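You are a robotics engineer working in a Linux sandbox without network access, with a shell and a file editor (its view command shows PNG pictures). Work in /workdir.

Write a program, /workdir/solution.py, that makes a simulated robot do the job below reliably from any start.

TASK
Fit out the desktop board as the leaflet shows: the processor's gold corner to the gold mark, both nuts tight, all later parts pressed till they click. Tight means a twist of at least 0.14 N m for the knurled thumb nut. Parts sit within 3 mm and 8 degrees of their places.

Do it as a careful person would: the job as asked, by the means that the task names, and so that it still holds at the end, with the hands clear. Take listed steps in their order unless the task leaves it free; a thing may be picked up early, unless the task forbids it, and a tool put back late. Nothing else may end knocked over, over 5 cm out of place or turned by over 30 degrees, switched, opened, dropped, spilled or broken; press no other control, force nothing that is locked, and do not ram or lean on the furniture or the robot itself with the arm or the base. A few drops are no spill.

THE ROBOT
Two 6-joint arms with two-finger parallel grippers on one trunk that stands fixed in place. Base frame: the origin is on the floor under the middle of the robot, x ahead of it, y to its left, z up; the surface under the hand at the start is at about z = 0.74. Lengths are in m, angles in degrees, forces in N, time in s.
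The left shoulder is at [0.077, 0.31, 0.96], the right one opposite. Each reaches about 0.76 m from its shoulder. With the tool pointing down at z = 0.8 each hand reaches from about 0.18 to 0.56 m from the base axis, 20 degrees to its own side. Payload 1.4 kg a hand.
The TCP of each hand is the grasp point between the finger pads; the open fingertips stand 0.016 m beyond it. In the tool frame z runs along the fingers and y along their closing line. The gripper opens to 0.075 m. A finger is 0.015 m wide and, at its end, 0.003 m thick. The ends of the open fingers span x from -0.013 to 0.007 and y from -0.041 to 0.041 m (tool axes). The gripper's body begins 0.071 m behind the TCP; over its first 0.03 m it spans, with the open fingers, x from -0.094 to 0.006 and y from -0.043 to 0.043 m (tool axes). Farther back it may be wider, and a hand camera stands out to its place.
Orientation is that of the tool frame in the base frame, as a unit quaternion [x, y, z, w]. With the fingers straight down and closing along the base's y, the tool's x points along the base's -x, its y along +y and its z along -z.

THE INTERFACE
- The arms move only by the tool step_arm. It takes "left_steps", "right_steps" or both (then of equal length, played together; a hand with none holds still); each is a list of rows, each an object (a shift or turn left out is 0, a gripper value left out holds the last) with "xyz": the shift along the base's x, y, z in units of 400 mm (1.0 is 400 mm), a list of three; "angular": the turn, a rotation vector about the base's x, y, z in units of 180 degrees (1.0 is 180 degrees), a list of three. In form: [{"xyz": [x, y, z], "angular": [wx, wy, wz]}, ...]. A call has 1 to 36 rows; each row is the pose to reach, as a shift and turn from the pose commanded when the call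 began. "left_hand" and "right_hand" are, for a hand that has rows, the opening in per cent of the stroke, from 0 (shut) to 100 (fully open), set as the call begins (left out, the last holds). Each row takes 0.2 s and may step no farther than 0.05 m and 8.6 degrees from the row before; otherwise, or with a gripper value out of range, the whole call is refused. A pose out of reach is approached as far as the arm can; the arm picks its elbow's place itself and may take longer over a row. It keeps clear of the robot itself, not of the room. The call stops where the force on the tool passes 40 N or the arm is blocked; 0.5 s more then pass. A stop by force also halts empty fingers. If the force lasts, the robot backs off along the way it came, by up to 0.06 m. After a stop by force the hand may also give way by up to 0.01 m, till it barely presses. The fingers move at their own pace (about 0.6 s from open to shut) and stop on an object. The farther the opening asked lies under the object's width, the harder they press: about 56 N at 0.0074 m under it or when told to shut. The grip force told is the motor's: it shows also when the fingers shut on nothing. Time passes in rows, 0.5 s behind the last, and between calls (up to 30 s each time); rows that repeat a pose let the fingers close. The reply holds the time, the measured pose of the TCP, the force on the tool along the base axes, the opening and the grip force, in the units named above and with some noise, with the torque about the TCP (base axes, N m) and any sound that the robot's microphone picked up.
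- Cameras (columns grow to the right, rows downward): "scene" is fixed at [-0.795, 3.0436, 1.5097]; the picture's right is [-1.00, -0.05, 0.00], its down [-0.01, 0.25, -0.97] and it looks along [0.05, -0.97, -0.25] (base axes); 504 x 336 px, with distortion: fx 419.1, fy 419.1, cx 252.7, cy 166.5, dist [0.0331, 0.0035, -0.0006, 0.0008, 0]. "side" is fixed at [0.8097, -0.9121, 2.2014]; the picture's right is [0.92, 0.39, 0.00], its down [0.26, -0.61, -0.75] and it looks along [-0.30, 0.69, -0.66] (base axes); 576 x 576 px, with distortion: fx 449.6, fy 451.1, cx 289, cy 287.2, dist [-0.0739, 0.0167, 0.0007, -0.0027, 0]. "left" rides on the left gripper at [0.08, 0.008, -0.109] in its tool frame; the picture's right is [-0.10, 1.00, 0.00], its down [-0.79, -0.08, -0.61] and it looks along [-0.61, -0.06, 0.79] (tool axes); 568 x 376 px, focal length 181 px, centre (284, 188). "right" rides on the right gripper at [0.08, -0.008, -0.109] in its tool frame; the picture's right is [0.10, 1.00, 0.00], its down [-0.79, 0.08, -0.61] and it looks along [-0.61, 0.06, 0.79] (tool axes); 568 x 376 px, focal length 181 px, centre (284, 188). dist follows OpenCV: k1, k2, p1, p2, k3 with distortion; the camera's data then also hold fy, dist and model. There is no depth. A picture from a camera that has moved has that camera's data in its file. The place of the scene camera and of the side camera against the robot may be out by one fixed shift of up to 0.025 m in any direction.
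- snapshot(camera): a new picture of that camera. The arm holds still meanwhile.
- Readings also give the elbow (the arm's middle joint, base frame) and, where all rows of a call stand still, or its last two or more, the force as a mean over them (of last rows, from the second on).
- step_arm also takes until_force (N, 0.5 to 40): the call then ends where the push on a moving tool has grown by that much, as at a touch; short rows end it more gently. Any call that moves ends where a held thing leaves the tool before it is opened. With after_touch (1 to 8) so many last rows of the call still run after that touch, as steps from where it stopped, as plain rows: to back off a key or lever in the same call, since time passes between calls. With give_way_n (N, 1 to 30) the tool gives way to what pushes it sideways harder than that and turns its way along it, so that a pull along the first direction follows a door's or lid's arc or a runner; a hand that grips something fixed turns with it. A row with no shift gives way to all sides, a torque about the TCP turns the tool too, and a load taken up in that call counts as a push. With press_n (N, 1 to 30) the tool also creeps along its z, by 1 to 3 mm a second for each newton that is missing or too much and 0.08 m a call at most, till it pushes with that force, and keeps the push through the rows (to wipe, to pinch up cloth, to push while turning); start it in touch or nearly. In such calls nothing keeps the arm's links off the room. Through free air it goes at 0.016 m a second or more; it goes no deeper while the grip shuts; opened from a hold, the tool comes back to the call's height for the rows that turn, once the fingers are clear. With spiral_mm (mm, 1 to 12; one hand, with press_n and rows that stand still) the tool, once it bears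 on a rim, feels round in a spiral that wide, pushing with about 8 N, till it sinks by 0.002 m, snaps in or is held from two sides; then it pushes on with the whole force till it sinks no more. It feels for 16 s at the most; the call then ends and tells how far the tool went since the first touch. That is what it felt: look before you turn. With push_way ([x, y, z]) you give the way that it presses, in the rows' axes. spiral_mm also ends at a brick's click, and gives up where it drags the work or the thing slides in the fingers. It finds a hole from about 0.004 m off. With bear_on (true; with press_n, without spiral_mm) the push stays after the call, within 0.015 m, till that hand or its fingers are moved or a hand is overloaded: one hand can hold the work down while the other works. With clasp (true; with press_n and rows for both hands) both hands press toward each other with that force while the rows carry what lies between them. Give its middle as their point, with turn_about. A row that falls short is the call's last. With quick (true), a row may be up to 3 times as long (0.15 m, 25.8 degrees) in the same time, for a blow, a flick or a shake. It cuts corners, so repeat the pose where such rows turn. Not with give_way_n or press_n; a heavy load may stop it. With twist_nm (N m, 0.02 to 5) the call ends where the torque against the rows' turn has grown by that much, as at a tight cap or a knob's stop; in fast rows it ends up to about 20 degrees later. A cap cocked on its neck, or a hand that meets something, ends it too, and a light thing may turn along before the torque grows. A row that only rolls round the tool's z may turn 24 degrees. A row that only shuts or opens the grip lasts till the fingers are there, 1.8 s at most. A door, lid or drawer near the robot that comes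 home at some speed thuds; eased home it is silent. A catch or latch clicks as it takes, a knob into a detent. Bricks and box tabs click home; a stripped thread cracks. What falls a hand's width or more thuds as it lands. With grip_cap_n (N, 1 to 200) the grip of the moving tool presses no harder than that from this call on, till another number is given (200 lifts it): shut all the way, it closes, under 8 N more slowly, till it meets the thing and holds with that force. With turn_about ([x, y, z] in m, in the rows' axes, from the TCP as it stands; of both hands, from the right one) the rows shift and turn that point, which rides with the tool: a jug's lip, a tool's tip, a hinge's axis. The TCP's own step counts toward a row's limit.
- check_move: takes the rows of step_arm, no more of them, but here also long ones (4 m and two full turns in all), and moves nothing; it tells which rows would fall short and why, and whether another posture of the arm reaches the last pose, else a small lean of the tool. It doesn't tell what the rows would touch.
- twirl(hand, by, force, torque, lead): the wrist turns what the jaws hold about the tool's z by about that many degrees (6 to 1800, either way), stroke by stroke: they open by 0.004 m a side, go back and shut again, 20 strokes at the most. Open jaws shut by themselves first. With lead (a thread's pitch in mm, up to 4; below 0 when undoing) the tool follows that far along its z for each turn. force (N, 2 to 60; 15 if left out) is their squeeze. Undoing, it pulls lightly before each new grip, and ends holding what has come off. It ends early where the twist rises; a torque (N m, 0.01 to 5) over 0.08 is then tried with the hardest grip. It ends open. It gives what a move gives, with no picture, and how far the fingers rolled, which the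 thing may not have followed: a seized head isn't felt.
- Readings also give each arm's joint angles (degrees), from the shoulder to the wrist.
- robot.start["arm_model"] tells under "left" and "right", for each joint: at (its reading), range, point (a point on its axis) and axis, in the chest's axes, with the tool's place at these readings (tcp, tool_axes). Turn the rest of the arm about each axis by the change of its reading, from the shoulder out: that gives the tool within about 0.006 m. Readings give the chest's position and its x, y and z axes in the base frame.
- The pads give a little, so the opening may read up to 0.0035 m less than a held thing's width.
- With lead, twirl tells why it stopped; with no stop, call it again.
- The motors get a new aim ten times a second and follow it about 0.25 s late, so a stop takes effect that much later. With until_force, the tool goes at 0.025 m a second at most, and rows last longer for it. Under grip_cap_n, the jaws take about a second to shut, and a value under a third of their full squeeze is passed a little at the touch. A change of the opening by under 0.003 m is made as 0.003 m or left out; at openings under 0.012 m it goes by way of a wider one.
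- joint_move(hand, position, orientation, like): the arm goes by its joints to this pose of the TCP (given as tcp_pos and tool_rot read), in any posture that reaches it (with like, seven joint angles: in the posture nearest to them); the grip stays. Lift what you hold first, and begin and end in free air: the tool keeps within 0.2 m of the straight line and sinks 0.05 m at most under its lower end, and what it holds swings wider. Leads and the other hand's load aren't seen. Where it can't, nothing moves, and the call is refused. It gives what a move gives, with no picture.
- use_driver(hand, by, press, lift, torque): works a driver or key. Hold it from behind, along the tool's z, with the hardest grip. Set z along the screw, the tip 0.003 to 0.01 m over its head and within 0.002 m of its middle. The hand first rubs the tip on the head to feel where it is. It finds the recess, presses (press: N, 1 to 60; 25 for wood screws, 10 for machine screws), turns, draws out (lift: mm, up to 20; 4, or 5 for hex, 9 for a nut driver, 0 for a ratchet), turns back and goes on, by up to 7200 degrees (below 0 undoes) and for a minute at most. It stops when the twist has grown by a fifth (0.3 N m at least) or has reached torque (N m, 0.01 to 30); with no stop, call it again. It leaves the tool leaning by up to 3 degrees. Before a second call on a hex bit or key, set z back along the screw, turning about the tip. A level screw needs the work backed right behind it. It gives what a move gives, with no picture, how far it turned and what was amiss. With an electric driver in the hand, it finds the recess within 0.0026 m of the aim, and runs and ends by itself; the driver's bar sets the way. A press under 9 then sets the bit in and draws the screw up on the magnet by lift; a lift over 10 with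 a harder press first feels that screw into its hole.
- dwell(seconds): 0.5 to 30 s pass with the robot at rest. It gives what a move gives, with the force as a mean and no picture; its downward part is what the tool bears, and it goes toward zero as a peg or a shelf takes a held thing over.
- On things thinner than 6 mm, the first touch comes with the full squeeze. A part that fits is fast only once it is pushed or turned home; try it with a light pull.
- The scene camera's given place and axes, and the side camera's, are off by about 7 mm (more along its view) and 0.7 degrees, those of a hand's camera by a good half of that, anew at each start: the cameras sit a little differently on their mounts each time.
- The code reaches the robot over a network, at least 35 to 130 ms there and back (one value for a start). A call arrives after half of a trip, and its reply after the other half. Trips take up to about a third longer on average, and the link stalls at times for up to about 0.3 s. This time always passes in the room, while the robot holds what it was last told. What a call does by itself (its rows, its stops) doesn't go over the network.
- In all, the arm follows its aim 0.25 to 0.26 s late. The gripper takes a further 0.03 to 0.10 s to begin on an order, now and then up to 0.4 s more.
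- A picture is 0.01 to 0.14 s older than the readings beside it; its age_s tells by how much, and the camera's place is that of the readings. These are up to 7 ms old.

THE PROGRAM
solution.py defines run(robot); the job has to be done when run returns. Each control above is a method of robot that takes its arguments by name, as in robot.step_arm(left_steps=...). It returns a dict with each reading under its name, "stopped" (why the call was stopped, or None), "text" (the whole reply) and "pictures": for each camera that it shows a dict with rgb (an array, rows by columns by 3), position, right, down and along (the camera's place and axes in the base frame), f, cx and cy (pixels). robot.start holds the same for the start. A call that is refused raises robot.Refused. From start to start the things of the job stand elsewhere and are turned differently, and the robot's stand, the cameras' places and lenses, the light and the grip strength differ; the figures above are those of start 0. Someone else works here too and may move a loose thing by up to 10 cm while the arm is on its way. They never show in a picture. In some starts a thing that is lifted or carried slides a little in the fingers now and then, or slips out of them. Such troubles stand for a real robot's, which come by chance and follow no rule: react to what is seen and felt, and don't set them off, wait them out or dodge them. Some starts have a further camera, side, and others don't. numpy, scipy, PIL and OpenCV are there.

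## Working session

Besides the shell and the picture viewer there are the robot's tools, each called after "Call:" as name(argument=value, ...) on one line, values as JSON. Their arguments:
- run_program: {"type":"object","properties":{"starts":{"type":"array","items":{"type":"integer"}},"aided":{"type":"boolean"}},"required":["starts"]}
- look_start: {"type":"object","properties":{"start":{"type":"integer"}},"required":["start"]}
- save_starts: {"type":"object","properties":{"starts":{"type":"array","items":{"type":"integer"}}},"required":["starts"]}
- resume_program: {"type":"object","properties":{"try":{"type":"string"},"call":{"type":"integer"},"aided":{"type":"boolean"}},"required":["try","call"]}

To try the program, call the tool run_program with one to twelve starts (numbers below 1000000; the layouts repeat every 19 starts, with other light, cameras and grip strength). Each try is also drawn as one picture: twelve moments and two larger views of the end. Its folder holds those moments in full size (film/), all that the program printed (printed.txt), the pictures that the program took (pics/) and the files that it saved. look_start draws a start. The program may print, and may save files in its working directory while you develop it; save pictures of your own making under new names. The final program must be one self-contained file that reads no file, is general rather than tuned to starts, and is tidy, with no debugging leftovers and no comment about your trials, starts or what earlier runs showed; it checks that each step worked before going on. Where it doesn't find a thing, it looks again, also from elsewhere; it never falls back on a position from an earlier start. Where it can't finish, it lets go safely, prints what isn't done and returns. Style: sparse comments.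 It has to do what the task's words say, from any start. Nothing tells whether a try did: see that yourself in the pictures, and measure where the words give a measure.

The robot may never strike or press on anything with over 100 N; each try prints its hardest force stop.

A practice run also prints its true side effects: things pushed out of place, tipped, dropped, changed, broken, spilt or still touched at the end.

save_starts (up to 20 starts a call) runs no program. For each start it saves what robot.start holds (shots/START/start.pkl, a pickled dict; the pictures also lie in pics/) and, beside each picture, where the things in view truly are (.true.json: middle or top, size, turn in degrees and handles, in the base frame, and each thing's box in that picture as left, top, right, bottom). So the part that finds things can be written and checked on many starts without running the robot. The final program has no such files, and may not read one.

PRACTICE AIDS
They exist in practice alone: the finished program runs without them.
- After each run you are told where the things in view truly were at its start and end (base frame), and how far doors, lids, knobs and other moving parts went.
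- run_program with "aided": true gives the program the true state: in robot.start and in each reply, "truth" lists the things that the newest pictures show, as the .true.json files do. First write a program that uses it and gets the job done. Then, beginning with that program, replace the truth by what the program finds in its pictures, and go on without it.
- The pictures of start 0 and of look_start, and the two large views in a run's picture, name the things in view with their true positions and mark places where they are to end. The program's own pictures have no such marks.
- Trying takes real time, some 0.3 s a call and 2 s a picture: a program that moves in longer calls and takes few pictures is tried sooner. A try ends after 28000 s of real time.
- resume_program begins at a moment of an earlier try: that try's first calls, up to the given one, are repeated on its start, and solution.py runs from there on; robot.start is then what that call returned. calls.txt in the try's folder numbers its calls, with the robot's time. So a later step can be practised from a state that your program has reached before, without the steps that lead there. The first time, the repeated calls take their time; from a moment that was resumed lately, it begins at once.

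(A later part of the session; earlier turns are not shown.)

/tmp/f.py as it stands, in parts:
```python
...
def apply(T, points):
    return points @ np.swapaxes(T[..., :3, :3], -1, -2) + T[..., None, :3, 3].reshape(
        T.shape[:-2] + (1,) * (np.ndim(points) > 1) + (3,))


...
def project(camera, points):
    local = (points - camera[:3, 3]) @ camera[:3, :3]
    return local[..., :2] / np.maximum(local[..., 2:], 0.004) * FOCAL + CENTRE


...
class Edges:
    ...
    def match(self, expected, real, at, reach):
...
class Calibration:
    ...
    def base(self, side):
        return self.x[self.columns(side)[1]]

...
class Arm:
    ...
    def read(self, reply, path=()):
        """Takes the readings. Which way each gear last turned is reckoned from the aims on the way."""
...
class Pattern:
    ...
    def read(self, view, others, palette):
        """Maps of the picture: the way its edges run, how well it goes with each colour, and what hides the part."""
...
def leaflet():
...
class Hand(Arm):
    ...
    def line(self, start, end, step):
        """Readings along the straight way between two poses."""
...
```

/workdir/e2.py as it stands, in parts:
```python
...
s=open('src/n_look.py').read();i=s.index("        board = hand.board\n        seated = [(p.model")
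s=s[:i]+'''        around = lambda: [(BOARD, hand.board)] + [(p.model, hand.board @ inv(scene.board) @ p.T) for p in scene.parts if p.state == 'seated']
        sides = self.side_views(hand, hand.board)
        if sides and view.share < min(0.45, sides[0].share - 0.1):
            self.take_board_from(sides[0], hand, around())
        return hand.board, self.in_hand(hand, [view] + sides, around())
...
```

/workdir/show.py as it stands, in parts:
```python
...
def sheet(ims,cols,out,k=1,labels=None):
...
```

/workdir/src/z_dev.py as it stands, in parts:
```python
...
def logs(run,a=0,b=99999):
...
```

```bash
cd /workdir; cat > t192.py <<'E'
import glob,re,collections
tab=collections.defaultdict(list)
for run in sorted(glob.glob('runs/05[0-3]*')):
    cur=None;held=None;pend=None
    for l in open(run+'/notes.txt'):
        m=re.match(r'(\d+) \d+s (.*)',l)
        if not m: continue
        t=m[2]
        if t.startswith('====='): cur=t[6:-2];held=pend=None
        if cur!='long heat sink': continue
        if t.startswith('pick '): pend=('P',float(re.findall(r'([\d.]+)mm',t)[0]))
        if t.startswith('hand over'):
            if pend and pend[0]=='H': tab[held,pend[1]].append(run[-3:]+'n')
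            pend=('H',float(re.findall(r'([\d.]+)mm',t)[0]))
        if t.startswith('shut ') and pend:
            w=re.findall(r'shut ([\d.]+)(mm)?',t)[0];w=float(w[0]) if w[1] else 0
            ok=-2<w-pend[1]<0.3
            if pend[0]=='H': tab[held,pend[1]].append(run[-3:]+('+' if ok else '-'))
            if ok: held=pend[1]
            pend=None
for k,v in tab.items(): print(k,sum(x[-1]=='+' for x in v),len(v),' '.join(v))
E
python3 t192.py; grep -n "long heat sink" src/i_kinds.py; sed -n 200,270p src/l_plan.py; awk '$1>=734 && $1<=790' runs/053_start198/notes.txt | grep  "again\|arrive\|in hand\|hand over\|shut" | cut -c1-150
```

```text
74:         Kind('long heat sink', long_sink(), [(-109, 18, 1), (-109, -48, 1)], 2, 2.5, 'front | up down', [box(14, 56, (0, 24), GREY)],
        ready = across @ pose(p=-STAND_OFF * Z)
        eye = (ready @ self.cal.mount(OTHER[side]))[None, :3, 3]
        seen = in_view(self.kind, given.G[0], eye, [(np.eye(4), given.width[0]), (ready, taken.width[0] + HANDING)])[0]
        if seen < 0.25:
            return np.inf, None
        takers = givers @ across
        qa, qb = self.cal.reach(side, givers), self.cal.reach(OTHER[side], takers)
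        back = pose(p=-STAND_OFF * Z)
        backed = self.cal.reach(OTHER[side], takers @ back)[1], self.cal.reach(side, givers @ back)[1] + 3 * DEG
        room = np.min([qa[1], qb[1], *backed, 72 * DEG - abs(qb[0][:, 0])], 0)
        cost = 2 * lack(room, 35 * DEG) + 0.3 * (2 + givers[:, 2, 2] + takers[:, 2, 2]) + abs(givers[:, 2, 3] - 0.87) * 4
        cost += 5 * lack(seen, 0.8) + 3 * lack(np.minimum(givers[:, 0, 3], takers[:, 0, 3]) - 0.28, 0.1)
        ok = np.argsort(np.where(room > 7 * DEG, cost, np.inf))[:min(120, (room > 7 * DEG).sum())]
        links = link_balls(side, qa[0][ok]), link_balls(OTHER[side], qb[0][ok])
        gaps = [norm(links[0][:, :, None] - links[1][:, None]).min((1, 2)) - 2 * LINK_RADIUS]
        for tools, balls in ((givers[ok], links[1]), (takers[ok], links[0])):
            gaps += [np.minimum(*hand_distance(apply(inv(tools), balls), 0.075)).min(1) - LINK_RADIUS,
                     self.terrain.clearance(shifted(tools, -0.01 * Z), hand_balls(0.075)),
                     self.terrain.clearance(tools @ back @ pose(p=-0.015 * Z), BODY_BALLS)]
        ok = ok[np.min(gaps, 0) > 0.02]
        return (cost[ok[0]], givers[ok[0]]) if len(ok) else (np.inf, None)

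    def best(self, starts):
        """The best first step. starts: for each arm the grasps it can begin with, their costs, and those of seating."""
        best = Step(None, None, np.inf)
        for side, (grasps, cost, seating) in starts.items():
            k = np.argmin(cost + seating)
            if cost[k] + seating[k] < best.cost:
                best = Step(side, grasps[[k]], cost[k] + seating[k])
        least, passing = min(ends.min() for ends in self.ends.values()), 4 * (self.kind.name == 'buzzer') + 1.5 * (self.kind.radius < 0.02)
        for side, (grasps, cost, _) in starts.items():
            before = cost + LAYING.get(self.kind.name, 2.5) + 3 * self.part.layings
            if before.min() + least + 1.5 < best.cost:
                best = self.laying(side, grasps[varied(before, 150)], before[varied(before, 150)], best)
        for relays in range(1 + self.effort):
            for side, (grasps, cost, _) in starts.items():
                before = cost + passing * (1 + relays)
                if before.min() + (HAND_OVER + 1.5) * (1 + relays) < best.cost:
                    takers, after = self.takers(OTHER[side], relays)
                    chosen = varied(before, 60000 * self.effort // max(len(after), 1))
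                    best = self.handing(side, grasps[chosen], before[chosen], takers, after, best)
        if best.side is None and self.effort == 1 and min(cost.min() for _, cost, _ in starts.values()) + least < np.inf:
            self.relays, self.effort = {}, 2
            return self.best(starts)
        return best

    def laying(self, side, grasps, before, best):
        poses, after = self.resting()
        total = rate_holds(self.cal, side, grasps, shifted(poses, 0.002 * Z), self.terrain, PICKING, self.loose) + after[:, None] + before
        if total.min(initial=np.inf) >= best.cost:
            return best
        at, k = np.unravel_index(total.argmin(), total.shape)
        return Step(side, grasps[[k]], total[at, k], rest=poses[at])

    def handing(self, side, givers, before, takers, after, best):
        total = (before[:, None] + after).ravel()
        order = np.argsort(total)[:np.isfinite(total).sum()]
        for first in range(0, len(order), 2500):
            batch = order[first:first + 2500]
            if total[batch[0]] + HAND_OVER + 1 > best.cost:
                break
            i, j = np.divmod(batch, len(after))
            cost = total[batch] + rate_pairs(givers[i], takers[j], 0.0022 / self.effort)
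            for k in varied(cost, 10):
                if cost[k] + 0.6 < best.cost:
                    extra, meeting = self.meeting(side, givers[i[[k]]], takers[j[[k]]])
                    if cost[k] + extra < best.cost:
                        best = Step(side, givers[i[[k]]], cost[k] + extra, meeting, takers[j[[k]]])
        return best
734 1733s in hand 0.41/0.65/1.0 [-1.   0.2 -1.2  0.2  1.9 -0.2]
736 1746s in hand 0.66/0.76/1.0! [-1.5  0.1 -5.2  0.2 42.  -0.2]
736 1746s hand over left at[435  14 881] z[ 0.23 -0.85 -0.47] y[0.97 0.17 0.17] at[439 -12 878] z[-0.15  0.98 -0.09] y[-0.18  0.06  0.98] 14.0mm 22.0m
738 1753s again 0.40/0.61/1.0! [-7.6 -6.5 -2.7  0.2 -0.5 -0.6] E(-7 -7 -7 t85/45) [0.63 0.6  0.68]
739 1758s arrive [-0.3 -1.1 -5. ]mm
741 1760s again 0.37/0.55/1.0 [ 1.7 -2.8 -1.6  0.6 -0.8  0.3] E(2 -8 -5 t86/45) [0.63 0.59 0.52]
742 1764s arrive [-1.1  1.6 -1.8]mm
744 1767s again 0.44/0.57/1.0 [ 1.7 -2.3 -2.3  0.5 -0.4  0.2] E(2 -7 -6 t86/45) [0.61 0.59 0.49]
745 1771s arrive [-0.5  2.1 -1. ]mm
746 1773s shut 0.00 [14.]mm 39
750 1782s in hand 0.61/0.77/1.0 [ 2.4  0.1 -1.7  0.2 -0.1 -0.3]
752 1794s in hand 0.61/0.83/1.0 [ 2.3 -0.1 -1.5  0.  -0.2 -0.1]
752 1794s hand over left at[462 -38 879] z[ 0.14 -0.98 -0.16] y[ 0.98  0.16 -0.1 ] at[462 -70 887] z[ 0.25  0.88 -0.41] y[0.03 0.42 0.91] 14.0mm 20.0m
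754 1798s again 0.39/0.63/0.9 [-0.9 -1.1 -1.4 -1.2  0.3  0.6] E(0 -5 -4 t65/26) [0.61 0.64 0.49]
755 1803s arrive [-2.2  5.5 -0. ]mm
757 1804s again 0.39/0.65/1.0 [-2.6 -1.6 -0.3  1.7  1.   1.5] E(-1 -5 -3 t68/26) [0.58 0.62 0.47]
758 1808s arrive [-1.7  2.5 -1.9]mm
760 1810s again 0.49/0.58/1.0 [-1.  -1.7 -1.   1.7  0.8  1.3] E(-1 -6 -3 t68/26) [0.58 0.62 0.47]
761 1814s arrive [-1.5  2.7 -1.7]mm
763 1816s again 0.46/0.56/1.0 [-0.6 -2.5 -0.8  2.   0.9  0.3] E(-1 -7 -3 t68/26) [0.57 0.62 0.46]
764 1820s arrive [-2.5  2.9 -1.1]mm
766 1822s again 0.45/0.58/1.0 [-1.2 -1.9 -1.1  0.4  1.   0.8] E(-2 -7 -3 t66/26) [0.57 0.62 0.46]
767 1826s arrive [-1.6  3.1 -1.3]mm
768 1827s shut 0.00 [14.]mm 38
772 1836s in hand 0.64/0.79/0.9 [ 1.6  0.2 -1.6  0.1 -0.2 -0.1]
774 1849s in hand 0.25/0.35/0.9 [ 1.3  0.3 -0.2  0.  -0.3  0.1]
774 1849s hand over left at[466 -59 927] z[ 0.05 -0.99 -0.14] y[ 0.68 -0.07  0.73] at[459 -90 932] z[ 0.04  0.85 -0.53] y[-0.64  0.43  0.63] 14.0mm 20
776 1855s again 0.54/0.63/1.0 [-0.1 -0.5  0.6  0.9  0.5  0.1] E(2 -4 -3 t76/53) [0.57 0.66 0.48]
777 1860s arrive [ 2.8  2.8 -1.9]mm
779 1861s again 0.46/0.65/1.0 [-1.7  0.7 -0.8  1.2  2.   2.3] E(2 -4 -3 t76/52) [0.56 0.64 0.47]
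780 1865s arrive [2.7 2.3 0.1]mm
782 1867s again 0.33/0.61/1.0 [ 0.7 -0.7 -0.7  0.3  1.5  1.5] E(5 -6 -0 t75/52) [0.55 0.64 0.46]
786 1876s in hand 0.27/0.40/0.9 [ 0.5 -0.2 -1.3 -0.  -0.   0.1]
Traceback (most recent call last):
  File "/workdir/t192.py", line 5, in <module>
    for l in open(run+'/notes.txt'):
             ~~~~^^^^^^^^^^^^^^^^^^
FileNotFoundError: [Errno 2] No such file or directory: 'runs/050_start152/notes.txt'
```

```bash
cd /workdir; cat src/n_look.py
```

```text
# ---------------------------------------------------------------- looking

LOOK_ALIKE = {'thumb nut', 'buzzer'}
HARD_TO_SEE = {'long heat sink', 'drive heat sink', 'clock cell', 'video card'}


def about(T, point, covariance):
    """The covariance of a pose from one about a point, both in the outer axes."""
    A = carry(T[:3, 3] - point)
    return A @ covariance @ A.T


def lying_doubt(part, T, across, up, tilt, yaw):
    if part.sight is not part.kind:
        tilt, yaw = 0.2, 0.8
    return about(T, apply(T, part.model.middle), spread(np.array([across, across, up]), np.array([tilt, tilt, yaw])))


def uncover(view, point):
    """Leaves only so much of the other arm masked as is nearer than a point."""
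    eye = view.camera[:3, 3]
    view.blocked = view.palm | outline_mask(view.camera, [body for body in view.arm if norm(body.mean(0) - eye) < norm(point - eye)], 3)


class Lookout:
    """Both hands as carriers of cameras."""

    def __init__(self, robot):
        self.cal = Calibration({side: nominal_mount(side) for side in SIDE})
        self.hands = {side: Hand(robot, side, self.cal) for side in SIDE}
        for side, hand in self.hands.items():
            hand.other = self.hands[OTHER[side]]
        self.steps, self.scene, self.watching = leaflet(), None, False
        self.kinds = [kind for step in self.steps for kind in step]

    def go(self, hand, T, terrain, opening=None):
        self.watching = False
        hand.other.park(terrain)
        hand.travel(T, terrain, opening)

    def sight_fingers(self, view):
        """Tells the calibration where the camera sits, from the fingers in its picture."""
        camera, blocked = view.camera, view.blocked
        view.camera, view.blocked = self.cal.mount(view.side), blocked | (np.arange(HEIGHT) >= 232)[:, None]
        fit = Fit(fingers(view.opening), np.eye(4), spread(8, 0.8), [view],
                  rounds=(1, 1) if self.cal.fingers[view.side] else (3, 2, 1, 1))
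        if fit.share > 0.6:
            noise = np.linalg.inv(fit.information + np.linalg.inv(spread(30, 5))) + spread(0.2, 0.2)
            self.cal.add_fingers(view.side, inv(view.camera) @ fit.T, np.linalg.inv(noise))
            self.cal.solve()
        view.camera, view.blocked = camera, blocked

    def sight_board(self, hand):
        """Takes a picture for the calibration and for finding things."""
        view, cal = hand.look(), self.cal
        self.sight_fingers(view)
        hand.frame(view)
        if cal.sightings[hand.side]:
            fit = Fit(BOARD, cal.board, 4 * view.doubt, [view], view.hand, (2, 1, 1))
        else:
            fit = max((Fit(BOARD, cal.board, view.doubt, [view], view.hand, (3, 2, 2, 1, 1), T)
                       for T in search_board(view)[:2] + [cal.board]), key=lambda f: f.share)
        note('sight', hand.side, fit.share, fit.count)
        if fit.share > 0.55 and fit.count > 60:
            cal.add_board(view, fit)
            view.board = inv(view.camera) @ fit.T
            cal.solve(3)
        return view

    def board_in(self, hand, view, lows=()):
        """Fits the board to a picture. The hand keeps the last pose that it made out from its present place.

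        A hand that bears on something is higher than it reads, so that the board may seem to lie lower by one of lows."""
        scene, held = self.scene, [(h.part.model, h.load) for h in self.hands.values() if h.part is not None]
        start = scene.board if hand.board is None else hand.board
        shift = start @ inv(scene.board)
        others = view.hand + held + [(model, shift @ T) for model, T in scene.things()]
        fitted = lambda doubt, rounds, T: Fit(BOARD, scene.board, 4 * view.doubt + doubt, [view], others, rounds, T)
        fits = [fitted(spread(1, 0.1), (2, 1, 1), start)] + [fitted(spread(3, 0.3), (2, 1, 1), shifted(start, -low * Z)) for low in lows]
        if max(f.share for f in fits) < 0.58:
            fits.append(fitted(spread(4, 0.4), (4, 3, 2, 1, 1), start))
        fit = max(fits, key=lambda f: f.share + 0.03 * (f is fits[0]))
        hand.board, view.share = fit.T if fit.share > 0.33 and fit.count > 40 else start, fit.share
        note('board', fit.share, fit.count, difference(fit.T, scene.board), len(fits))
        return fit

    def look(self, hand):
        """A picture taken in free air, which also serves the calibration."""
        view = hand.look()
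        fit = self.board_in(hand, view)
        if fit.share > 0.6 and fit.count > 150:
            relative = inv(view.camera) @ fit.T
            self.cal.add_board(view, fit)
            self.cal.solve(1)
            hand.frame(view)
            hand.board = view.camera @ relative
        return view

    def unsteadiness(self, view, T):
        """The covariance of a pose, as a picture shows it, that comes from the doubt about the camera's place."""
        return about(T, self.cal.board[:3, 3], view.doubt)

    def viewpoints(self, hand, terrain, target, distance):
        """Free poses of the tool that show a place, each with its readings and the cost of its distance and posture."""
        radial, mount = np.arctan2(*(target - shoulder(hand.side))[1::-1]), self.cal.mount(hand.side)
        yaw, tilt, roll, right, down, far = np.random.default_rng(0).uniform(
            (-50 * DEG, -20 * DEG, -108 * DEG, -0.8, -0.75, 0), (50 * DEG, 70 * DEG, 108 * DEG, 0.8, -0.2, 1), (12000, 6)).T
        R, far = pointing(radial + yaw, tilt, roll), 1 + 1.3 * far ** 2
        sight = (R @ mount[:3, :3] @ np.c_[right, down, 1 + 0 * far][..., None])[..., 0]
        sight /= norm(sight)[:, None]
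        T = pose(R, target - sight * (distance * far)[:, None] - R @ mount[:3, 3])
        q, room = self.cal.reach(hand.side, T)
        cost = 2 * (far - 1) + 0.6 * right ** 2 + 2 * (down + 0.3) ** 2 + 0.1 * norm(q - hand.q) + 0.1 * abs(roll)
        ok = np.flatnonzero(room > 6 * DEG)
        for balls in (hand.balls(0.075)[::7], hand.balls(0.075)):
            ok = ok[terrain.headroom(T[ok], balls) > hand.ROOM + 0.001]
        return T[ok], q[ok], cost[ok], sight[ok]

    def viewpoint(self, hand, terrain, target, distance, unlike=(), along=Z):
        """The cost and the tool's pose for a steep, free view of a place, unlike some others and fairly along an axis."""
        T, _, cost, sight = self.viewpoints(hand, terrain, target, distance)
        ray = target - sight[:, None] * np.linspace(0.03, distance, 25)[:, None]
        cost = cost + 4 * (1 + sight[:, 2]) + 3 * (terrain.distance(ray).min(1) < 0.003) + 6 * lack(abs(sight @ along), 0.75)
        for view in unlike:
            cost += 3 * lack(norm(target - sight * distance - view.camera[:3, 3]), distance)
        return (cost.min(), T[cost.argmin()]) if len(cost) else (np.inf, None)

    def crossing_view(self, holder, tool, terrain, unlike=()):
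        """The other tool's pose for a view of the held part that adds the most to the holder's own, if there is one."""
        hand, kind, load = holder.other, holder.part.kind, tool @ holder.grasp.G[0]
        target, mount = apply(load, kind.model.middle * (1, 1, 0.7)), self.cal.mount(holder.other.side)
        T, q, cost, sight = self.viewpoints(hand, terrain, target, 0.13 + 0.5 * kind.radius)
        own = target - (tool @ self.cal.mount(holder.side))[:3, 3]
        cost = cost / 2 - np.log(1.01 - (sight @ own / norm(own)) ** 2) + 2 * lack(-sight[:, 2], 0.5)
        for other in unlike:
            cost += 4 * lack(norm((T @ mount)[:, :3, 3] - (other @ mount)[:3, 3]), 0.12)
        ok = np.argsort(cost)
        ok = ok[hand.room(q[ok], terrain, 0.075, 0.035) > hand.ROOM][:600] if len(ok) else ok
        seen = in_view(kind, load, (T[ok] @ mount)[:, :3, 3], [(tool, holder.opening)], terrain)
        return T[ok[np.argmin(cost[ok] - 2 * np.log(seen + 0.01))]] if len(ok) else None

    def table_places(self, side):
        return apply(self.cal.board, np.array([(0.12, 0.2, 0), (0.2, 0.3, 0), (0.08, 0.37, 0), (-0.16, 0.33, 0), (-0.17, 0.1, 0)]) * (1, SIDE[side], 1))

    def survey(self):
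        cal, views = self.cal, []
        overhead = Terrain([], 0.83)
        self.hands['left'].drive([self.hands['left'].parking])
        for side in ('right', 'left'):
            hand, s = self.hands[side], SIDE[side]
            hand.travel(pose(pointing(-15 * s * DEG, 25 * DEG), (0.44, 0.09 * s - 0.05, 0.95)), overhead)
            views.append(self.sight_board(hand))
            for yaw, tilt, roll, (x, y, z) in ((45, 10, -50, (-0.07, 0.07, 0.9)), (10, 45, 20, (0.05, 0.09, 0.9)),
                                               (30, 15, 80, (-0.08, 0.1, 0.91))):
                T = pose(pointing(-s * yaw * DEG, tilt * DEG, -s * roll * DEG), cal.board[:3, 3] * (1, 1, 0) + (x, s * y, z))
                while cal.reach(side, T)[1] < 6 * DEG:
                    T = shifted(T, 0.03 * (shoulder(side) - T[:3, 3]) * (1, 1, 0))
                hand.travel(T, overhead)
                views.append(self.sight_board(hand))
            if len(cal.sightings[side]) < 2:
                raise Stuck('the board was not found')
            terrain = Terrain([(Model([box((160, 400), 640, (0, 300), WHITE)]), cal.board)], 0.825)
            for place in self.table_places(side):
                hand.travel(self.viewpoint(hand, terrain, place, 0.22)[1], terrain)
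                views.append(self.sight_board(hand))
            hand.park(terrain)
        for view in views:
            self.hands[view.side].frame(view)
        self.scene = Scene(cal.board, self.kinds, views)
        self.take_stock(views)

    def take_stock(self, views):
        """Finds all loose parts anew, with closer looks at what is in doubt or was out of sight."""
        scene, visited = self.scene, [np.zeros(3)]
        loose = [part for part in scene.parts if part.state == 'loose']
        scene.find(loose, views)
        for rounds in range(4):
            before = len(views)
            note('stock', ' '.join('%s(%d,%d)%.2f' % (p.kind.name[:6], *p.middle[:2] * 1e3, p.trust) if p.T is not None else p.kind.name + '?' for p in loose))
            for part in loose:
                if part.T is not None and part.trust < (1 if part.kind.name in LOOK_ALIKE else 0.45):
                    close = self.close_up(part, ())
                    views = views + close
                    if close and not self.examine(part, close):
                        part.trust = 0
            if rounds < 3 and any(part.trust < 0.3 for part in loose):
                scene.find([part for part in loose if part.trust < 0.3], views)
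                for place in sorted(scene.unexplained(views), key=lambda p: p[1]) * any(part.trust < 0.3 for part in loose):
                    if norm(np.array(visited) - place).min() > 0.045:
                        visited.append(place)
                        views = views + self.glance(place, 0.16)
                scene.find([part for part in loose if part.trust < 0.3], views)
            if len(views) == before:
                break
        return views

    def glance(self, place, distance, *wishes):
        """A picture of a place from close by, with the free hand that sees it best, as a list of one or none."""
        terrain = self.scene.terrain()
        (_, T), hand = min(((self.viewpoint(hand, terrain, place, distance, *wishes), hand) for hand in self.hands.values()
                            if hand.part is None), key=lambda o: o[0][0] + norm(place - shoulder(o[1].side)))
        if T is None:
            return []
        self.go(hand, T, terrain, 0.075)
        return [self.look(hand)]

    def close_up(self, part, unlike):
        along = part.T[:3, 2] if part.kind.name == 'buzzer' else Z
        return self.glance(part.middle, 0.125 + 0.7 * part.kind.radius, unlike, along)

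    def best_fit(self, part, views, place, reach, but):
        """The merit of the part's best fit near a place, which is over 1 if it passes, and its pose."""
        scene, kind, around = self.scene, part.kind, self.scene.around(but)
        others, guesses = lambda view: view.hand + around, [(part.T, 1)]
        leaning = lambda T: part.state == 'astray' or 0.07 < abs(T[2, :3]).sum() - 1 and kind.turns
        doubts = lambda T: (((2, 2, 3, 3), (6, 4, 12, 12)) if leaning(T) else
                            ((3, 0.7, 0.5, 1.5), (7, 1, 2, 3)) if part.state == 'home' else ((3, 0.7, 1.5, 6), (5, 1, 4, 12)))
        known = part.trust == 1 and part.T is not None and norm(part.middle - place) < 0.001
        if part.state == 'astray':
            guesses = [(part.T, part.trust)] + scene.fallen(part, views, 0.15)
        if part.state == 'loose' and not (known and kind.name == 'clock cell' and not part.misses):
            found = scene.search(kind, views, place, reach + 0.15 * kind.radius, scene.hider(but), 4)
            found = [(T, share) for T, _, share in found if share > max(0.12, found[0][2] - 0.25)]
            guesses = [(scene.settle(kind, T), share) for T, share in found]
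            guesses += [(scene.settle(kind, T, TABLE_Z + 0.008), share)
                        for (T, share), (high, _) in zip(found, guesses) if high[2, 3] > T[2, 3] + 0.004]
            if known and all(kind.apart(T, part.T)[1] > 15 * DEG for T, _ in guesses):
                guesses.append((part.T, max([0.15] + [share - 0.1 for _, share in found])))
        fits = [(seek(part.sight, T, *[lying_doubt(part, T, *doubt) + self.unsteadiness(views[0], T) for doubt in doubts(T)], views, others), share)
                for T, share in guesses]
        fits.sort(key=lambda f: -f[0].worth - 0.5 * f[1] - 0.08 * kind.lies_as_usual(f[0].T))
        note('examine', kind.name, [(f.look, f.share, share) for f, share in fits], fits and fits[0][0].T, fits and err(part, fits[0][0].T), view=views[-1], show=[(part.model, f.T) for f, _ in fits])
        if not fits or not fits[0][0].sure or fits[0][0].look + fits[0][1] / 2 < 0.65 - 0.15 * known:
            return 0, None
        fit = fits[0][0]
        if part.state == 'home' and kind.name == 'memory stick' and fit.look < 0.78:
            return 0, None
        still = known and np.less(kind.apart(fit.T, part.T), (0.005, 10 * DEG)).all()
        strict = (part.state == 'loose' or part.state == 'astray' and not known) and kind.name not in HARD_TO_SEE and not still
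        return (fit.look + fit.share / 2) / (0.95 if strict else 0.72), dot_up(kind, fit.T, views, others)

    def examine(self, part, views):
        """Sets the part's pose from close pictures, or that of another part that turns out to lie there. Tells whether it is there."""
        place, rivals = part.middle, {}
        found = [(*self.best_fit(part, views, place, 0.006, [part]), part)]
        if part.state == 'loose' and found[0][0] < 1.25:
            for other in sorted(self.scene.parts, key=lambda p: -p.trust):
                alike = {part.kind.name, other.kind.name} <= LOOK_ALIKE
                if other.state == 'loose' and other.kind is not part.kind and (alike or other.T is None and other.kind.name not in HARD_TO_SEE):
                    rivals[other.kind] = other
            found += [(*self.best_fit(other, views, place, 0.014, [part, other]), other) for other in rivals.values()]
        merit, T, winner = max(found, key=lambda f: f[0] - 0.12 * (f[2] is not part))
        if merit < 1 + 0.12 * (winner is not part):
            return False
        winner.T, winner.trust = T, 1
        if winner is not part:
            part.decoys.append(place)
            part.lose(part.last)
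        return winner is part

    def confirm(self, part, views):
        """Looks closely at where the part should be, and sets its pose. Tells whether it is there."""
        unlike = [view for view in views if norm(view.camera[:3, 3] - part.middle) < 0.2 + part.kind.radius]
        for _ in range(2):
            close = self.close_up(part, unlike) if part.T is not None else []
            views += close
            unlike += close
            self.scene.review(close, part)
            if close and self.examine(part, close):
                self.scene.find_missing(close, 0.3)
                return True
        return False

    def wider_looks(self, last):
        """More and more pictures round a place and then of the whole table, each time with the least share that is worth a look."""
        if last is not None:
            yield self.glance(last, 0.26), 0.35
            yield [view for shift in 0.08 * np.array([X, Y, -X, -Y]) for view in self.glance(last + shift, 0.2)], 0.2
        for least in (0.15, 0.1):
            views = [view for side in SIDE for place in self.table_places(side) for view in self.glance(place, 0.1 + 0.8 * least)]
            yield self.take_stock(views), least

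    def locate(self, part):
        """Sets the part's pose from close by. Where it isn't found, the search goes wider and wider."""
        scene, views = self.scene, []
        if part.T is not None:
            last, trusted = part.middle, part.trust == 1 or part.state != 'loose'
            if self.confirm(part, views):
                return
            if part.state == 'home':
                pad = scene.pads[part.home[0]][1]
                views += [view for x in (-0.08, 0.08) for view in self.glance(apply(pad, x * X), 0.24)]
                scene.find_pad(part.home[0], views, scene.grounds(views))
                note('pad', difference(scene.pads[part.home[0]][1], pad))
                if self.confirm(part, views):
                    return
            part.decoys += [last] * (not trusted)
            part.lose(last)
        last = part.last
        for more, least in self.wider_looks(last):
            views += more
            for _ in range(2):
                if part.T is None:
                    scene.find_missing(views[-24:], least)
                    for T, share in scene.fallen(part, views[-10:], least - 0.04)[:1] if part.T is None else ():
                        part.T, part.trust, part.state = T, share, 'astray'
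                    note('refind', least, part.T, part.state)
                if part.T is not None:
                    place = part.middle
                    if self.confirm(part, views):
                        return
                    part.decoys.append(place)
                    part.lose(last)
            part.decoys = part.decoys * (least > 0.15)
        raise Stuck('the %s was not found' % part.kind.name)

    def in_hand(self, hand, views, around):
        """Measures how the hand holds its part, which may also have swung round in the fingers. The first view is its own."""
        kind, tool, n = hand.part.kind, views[0].tool, len(views)
        axes, T, others = np.kron(np.eye(2), tool[:3, :3]), tool @ hand.prior, lambda view: view.hand + around
        doubts = lambda T: [about(T, apply(tool, ANCHOR), axes @ spread(np.array(shift), np.array(angle)) @ axes.T) for shift, angle in (
            ((1.2 * n, 0.4, n), (0.5 * n, 1.5, 0.5 * n)), ((4, 0.6, 4), (3, 7, 3)))]
        for view in views:
            uncover(view, apply(T, kind.model.middle))
        fit = seek(kind, T, *doubts(T), views, others)
        if kind.ribbed and fit.surprise and fit.worth < fit.near.worth + 0.3 / n:
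            fit = fit.near
        if not fit.sure and fit.seen > 0.3:
            swung = [tool @ pose(ry(angle), ANCHOR) @ shifted(hand.prior, -ANCHOR) for angle in np.radians((-65, -42, -20, 20, 42, 65))]
            better = max((seek(kind, T, *doubts(T), views, others) for T in swung), key=lambda f: f.worth)
            note('swung', '%.2f/%.2f/%.1f' % (better.look, better.share, better.seen), difference(inv(tool) @ better.T, hand.prior))
            if better.sure and better.look > max(0.55, fit.look + 0.2):
                fit, fit.surprise = better, True
        for view in views: note('in hand', '%.2f/%.2f/%.1f' % (fit.look, fit.share, fit.seen) + '!' * fit.surprise, difference(inv(tool) @ fit.T, hand.prior), view=view, show=[(hand.part.model, fit.T)])
        hand.unsure = 0 if fit.sure or fit.seen < 0.3 else hand.unsure + 1
        if fit.surprise and not fit.sure:
            hand.grasp.G[0] = hand.prior
            return fit
        righted = dot_up(kind, fit.T, views, others, 0.1)
        hand.grasp.G[0] = inv(tool) @ righted
        if fit.surprise or righted is not fit.T:
            hand.prior = hand.grasp.G[0].copy()
        return fit

    def watch(self, holder, tool, terrain, unlike=()):
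        """Sets the free hand where its camera shows the held part from another side."""
        hand, T = holder.other, self.crossing_view(holder, tool, terrain, unlike)
        note('watch', T)
        self.watching = T is not None
        if self.watching:
            hand.travel(T, terrain, 0.075)

    def side_views(self, hand, board):
        """The watching hand's picture, if there is one, placed to agree with this pose of the board."""
        if not self.watching:
            return []
        view = hand.other.look()
        fit = self.board_in(hand.other, view)
        shift = board @ inv(hand.other.board)
        view.camera, view.hand[0] = shift @ view.camera, (view.hand[0][0], shift @ view.tool)
        return [view] * bool(fit.share > 0.45 and fit.count > 80)

    def sight_seat(self, hand, free=False, lows=()):
        """Measures the held part and the board together. Tells the board's pose and the part's fit."""
        view, scene = self.look(hand) if free else hand.look(), self.scene
        if not free:
            self.board_in(hand, view, lows)
        around = lambda: [(BOARD, hand.board)] + [(p.model, hand.board @ inv(scene.board) @ p.T) for p in scene.parts if p.state == 'seated']
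        sides = self.side_views(hand, hand.board)
        if sides and view.share < min(0.45, sides[0].share - 0.1):
            self.take_board_from(sides[0], hand, around())
        return hand.board, self.in_hand(hand, [view] + sides, around())

    def take_board_from(self, view, holder, around):
        """Where its load hides the board from the holder, the other camera's view of both tells where the board is."""
        kind, load = holder.part.kind, holder.load
        uncover(view, apply(load, kind.model.middle))
        fit = seek(kind, load, *[about(load, load[:3, 3], spread(size, 0.7)) for size in (2.5, 5)], [view], lambda v: v.hand + around)
        note('by watcher', '%.2f/%.2f/%.1f' % (fit.look, fit.share, fit.seen), difference(fit.T, load))
        if fit.sure:
            shift = load[:3, 3] - fit.T[:3, 3]
            holder.board, view.camera = shifted(holder.board, shift), shifted(view.camera, shift)
            view.hand[0] = view.hand[0][0], shifted(view.hand[0][1], shift)
```

```bash
cd /workdir; sed -i "s#glob.glob('runs/05\[0-3\]\*')#glob.glob('runs/05[1-3]*')#; s#for l in open(run+'/notes.txt'):#for l in (open(run+'/notes.txt') if glob.glob(run+'/notes.txt') else ()):#" t192.py; python3 t192.py; for r in runs/05[123]_*; do awk -v r=${r##*/} '/=====/{p=$4" "$5} / swung /{print r,p,$0}' $r/notes.txt 2>/dev/null; done | awk '{split($7,a,"/"); if (a[1]>0.55) print}' | cut -c1-150; cat tools/shots.py; python3 tools/shots.py 053_start198 3 1 734 736 750 752 738 744
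```

```text
(56.0, 14.0) 25 37 154+ 161+ 169+ 171+ 173+ 178+ 181+ 181+ 184+ 187+ 188+ 188+ 193- 193n 193- 193n 193- 193- 193- 193+ 195+ 198+ 198+ 198- 198- 198- 198- 198- 198+ 199+ 200+ 200+ 202+ 203+ 204+ 207+ 207+
(24.0, 14.0) 20 20 154+ 158+ 161+ 170+ 172+ 175+ 182+ 184+ 189+ 189+ 195+ 199+ 201+ 201+ 202+ 203+ 204+ 206+ 207+ 208+
(14.0, 56.0) 3 3 169+ 188+ 198+
(24.0, 56.0) 7 7 170+ 171+ 173+ 175+ 177+ 178+ 181+
(None, 1.2) 3 3 170+ 189+ 208+
(56.0, 56.0) 0 2 188n 188n
(14.0, 14.0) 2 2 188+ 207+
051_start158 long heat 507 976s swung 0.58/0.60/0.9 [ 1.1  1.8  0.8  0.1  9.1 -0.7]
051_start159 buzzer 0 396 916s swung 0.73/0.90/0.9 [  5.7   0.3   1.7  -0.1 -78.4  -0.6]
051_start167 security module 231 584s swung 0.59/0.35/0.8 [  0.1   0.2  -5.3   0.  -42.   -0.1]
051_start170 clock cell 488 1278s swung 0.56/0.23/1.0 [ 8.2  0.3 -2.8 -0.1 20.1  0.2]
052_start181 long heat 666 2016s swung 0.59/0.54/1.0 [-11.4   0.3   5.2  -0.9 -48.8  -1.5]
052_start184 clock cell 730 1893s swung 0.57/0.94/0.7 [-14.2  -0.7  -1.7  -1.7  69.   -3.6]
052_start184 wireless module 1226 2981s swung 0.61/0.79/0.9 [ 0.7  0.6 -0.4 -0.2  8.5 -0.2]
052_start187 drive heat 1216 2777s swung 0.56/0.58/0.7 [ -5.9  -0.   -6.3   0.2 -70.4  -0.6]
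052_start188 clock cell 707 1990s swung 0.69/0.90/0.5 [-7.4  3.1 -9.1  1.9 41.4  6.8]
052_start188 clock cell 740 2078s swung 0.84/0.85/0.6 [ 5.2 -0.5  1.   1.5 20.5 -0.4]
053_start193 long heat 473 1377s swung 0.65/0.72/1.0 [-1.6  0.1 -4.5  0.  41.8 -0. ]
053_start193 long heat 531 1549s swung 0.73/0.63/1.0 [-3.4  0.1  9.4  0.3 62.3 -1.2]
053_start193 long heat 674 2009s swung 0.65/0.67/0.9 [-4.2 -0.2  9.6  1.4 51.9  2.9]
053_start198 long heat 736 1746s swung 0.66/0.76/1.0 [-1.5  0.1 -5.2  0.2 42.  -0.2]
053_start198 long heat 804 1935s swung 0.63/0.61/1.0 [-3.3 -0.7  8.8  0.2 54.4  0.6]
053_start200 long heat 567 1625s swung 0.64/0.45/1.0 [-0.9  0.3 -6.   0.2 43.8  1. ]
053_start206 buzzer 0 860 2131s swung 0.67/0.90/0.9 [ 5.2  0.3 -5.1 -0.5 23.9  1.1]
053_start208 buzzer 0 1160 2803s swung 0.57/0.75/0.9 [ 6.3  0.2 -6.8  3.7 12.7 -0.7]
# usage: shots.py RUN cols zoom call[r|f]...   draws noted views with their fitted models
import sys
exec(open('/workdir/tools/base.py').read());exec(open('/workdir/src/z_dev.py').read())
run=glob.glob('runs/%s*'%sys.argv[1])[0];SH,LG,RU=logs(os.path.basename(run));K={k.name:k for s in leaflet() for k in s}
cols,k=int(sys.argv[2]),float(sys.argv[3]);ims=[];lab=[]
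for a in sys.argv[4:]:
    raw=a.endswith('r');full=a.endswith('f');n=int(a.rstrip('rf'))
    for c,name,v,show in SH:
        if c==n:
            th=[(K[m[0]].model if m else BOARD,T) for m,T in show]
            if full or not th: fr=(0,0,568,376);z=1
            else:
                px=project(v['camera'],apply(th[0][1],th[0][0].middle));h=int(210/k);u,w=int(np.clip(px[0],h,568-h)),int(np.clip(px[1],h,376-h));fr=(u-h,w-h,u+h,w+h);z=int(k)
            ims.append(outline(v['pixels'] if v['pixels'].ndim==3 else cv2.imdecode(v['pixels'],1),[] if raw else th[:1],v['camera'],fr,z));lab.append('%d %s'%(c,name))
sheet(ims,cols,'v/a.png',1,lab)
Traceback (most recent call last):
  File "/workdir/tools/shots.py", line 14, in <module>
    ims.append(outline(v['pixels'] if v['pixels'].ndim==3 else cv2.imdecode(v['pixels'],1),[] if raw else th[:1],v['camera'],fr,z));lab.append('%d %s'%(c,name))
               ~~~~~~~^^^^^^^^^^^^^^^^^^^^^^^^^^^^^^^^^^^^^^^^^^^^^^^^^^^^^^^^^^^^^^^^^^^^^^^^^^^^^^^^^^^^^^^^^^^^^^^^^^^^^^^^^^^^
  File "<string>", line 15, in outline
IndexError: boolean index did not match indexed array along axis 0; size of axis is 44 but size of corresponding boolean axis is 420
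```

View /workdir/v/a.png

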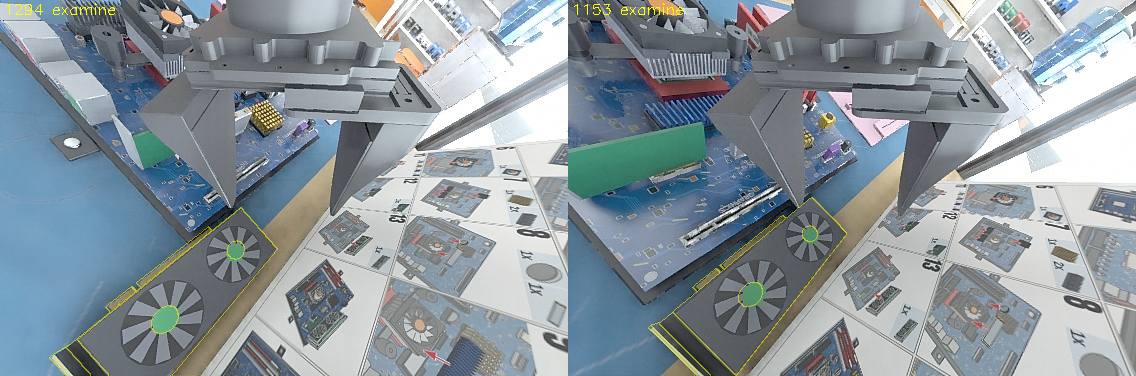

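```bash
cd /workdir; cat > t193.py <<'E'
exec(open('/workdir/tools/base.py').read());exec(open('/workdir/src/z_dev.py').read())
K={k.name:k for s in leaflet() for k in s};ims=[];lab=[]
for run,calls in (('053_start198',(734,736,738)),('053_start193',(471,473,475))):
    SH,LG,RU=logs(run)
    for n in calls:
        for c,name,v,show in [s for s in SH if s[0]==n][:1]:
            im=(v['pixels'] if v['pixels'].ndim==3 else cv2.imdecode(v['pixels'],1)).copy()
            im=cv2.resize(im,None,fx=3,fy=3,interpolation=cv2.INTER_CUBIC)
            T=show[0][1];m=K['long heat sink'].model
            cs=np.array(list(itertools.product(*zip(m.low,m.high))));px=project(v['camera'],apply(T,cs))*3+1
            for i in range(8):
                for b in (1,2,4):
                    if i&b: cv2.line(im,tuple(px[i].astype(int)),tuple(px[i^b].astype(int)),(255,255,0),1)
            u,w=np.clip(px.mean(0),(250,250),(568*3-250,376*3-250)).astype(int)
            ims.append(im[w-250:w+250,u-250:u+250].copy());lab.append('%d %s'%(c,name))
sheet(ims,3,'v/a.png',1,lab)
E
(ulimit -v 3000000; timeout 100 python3 -u t193.py)
```

```text
(no output)
```

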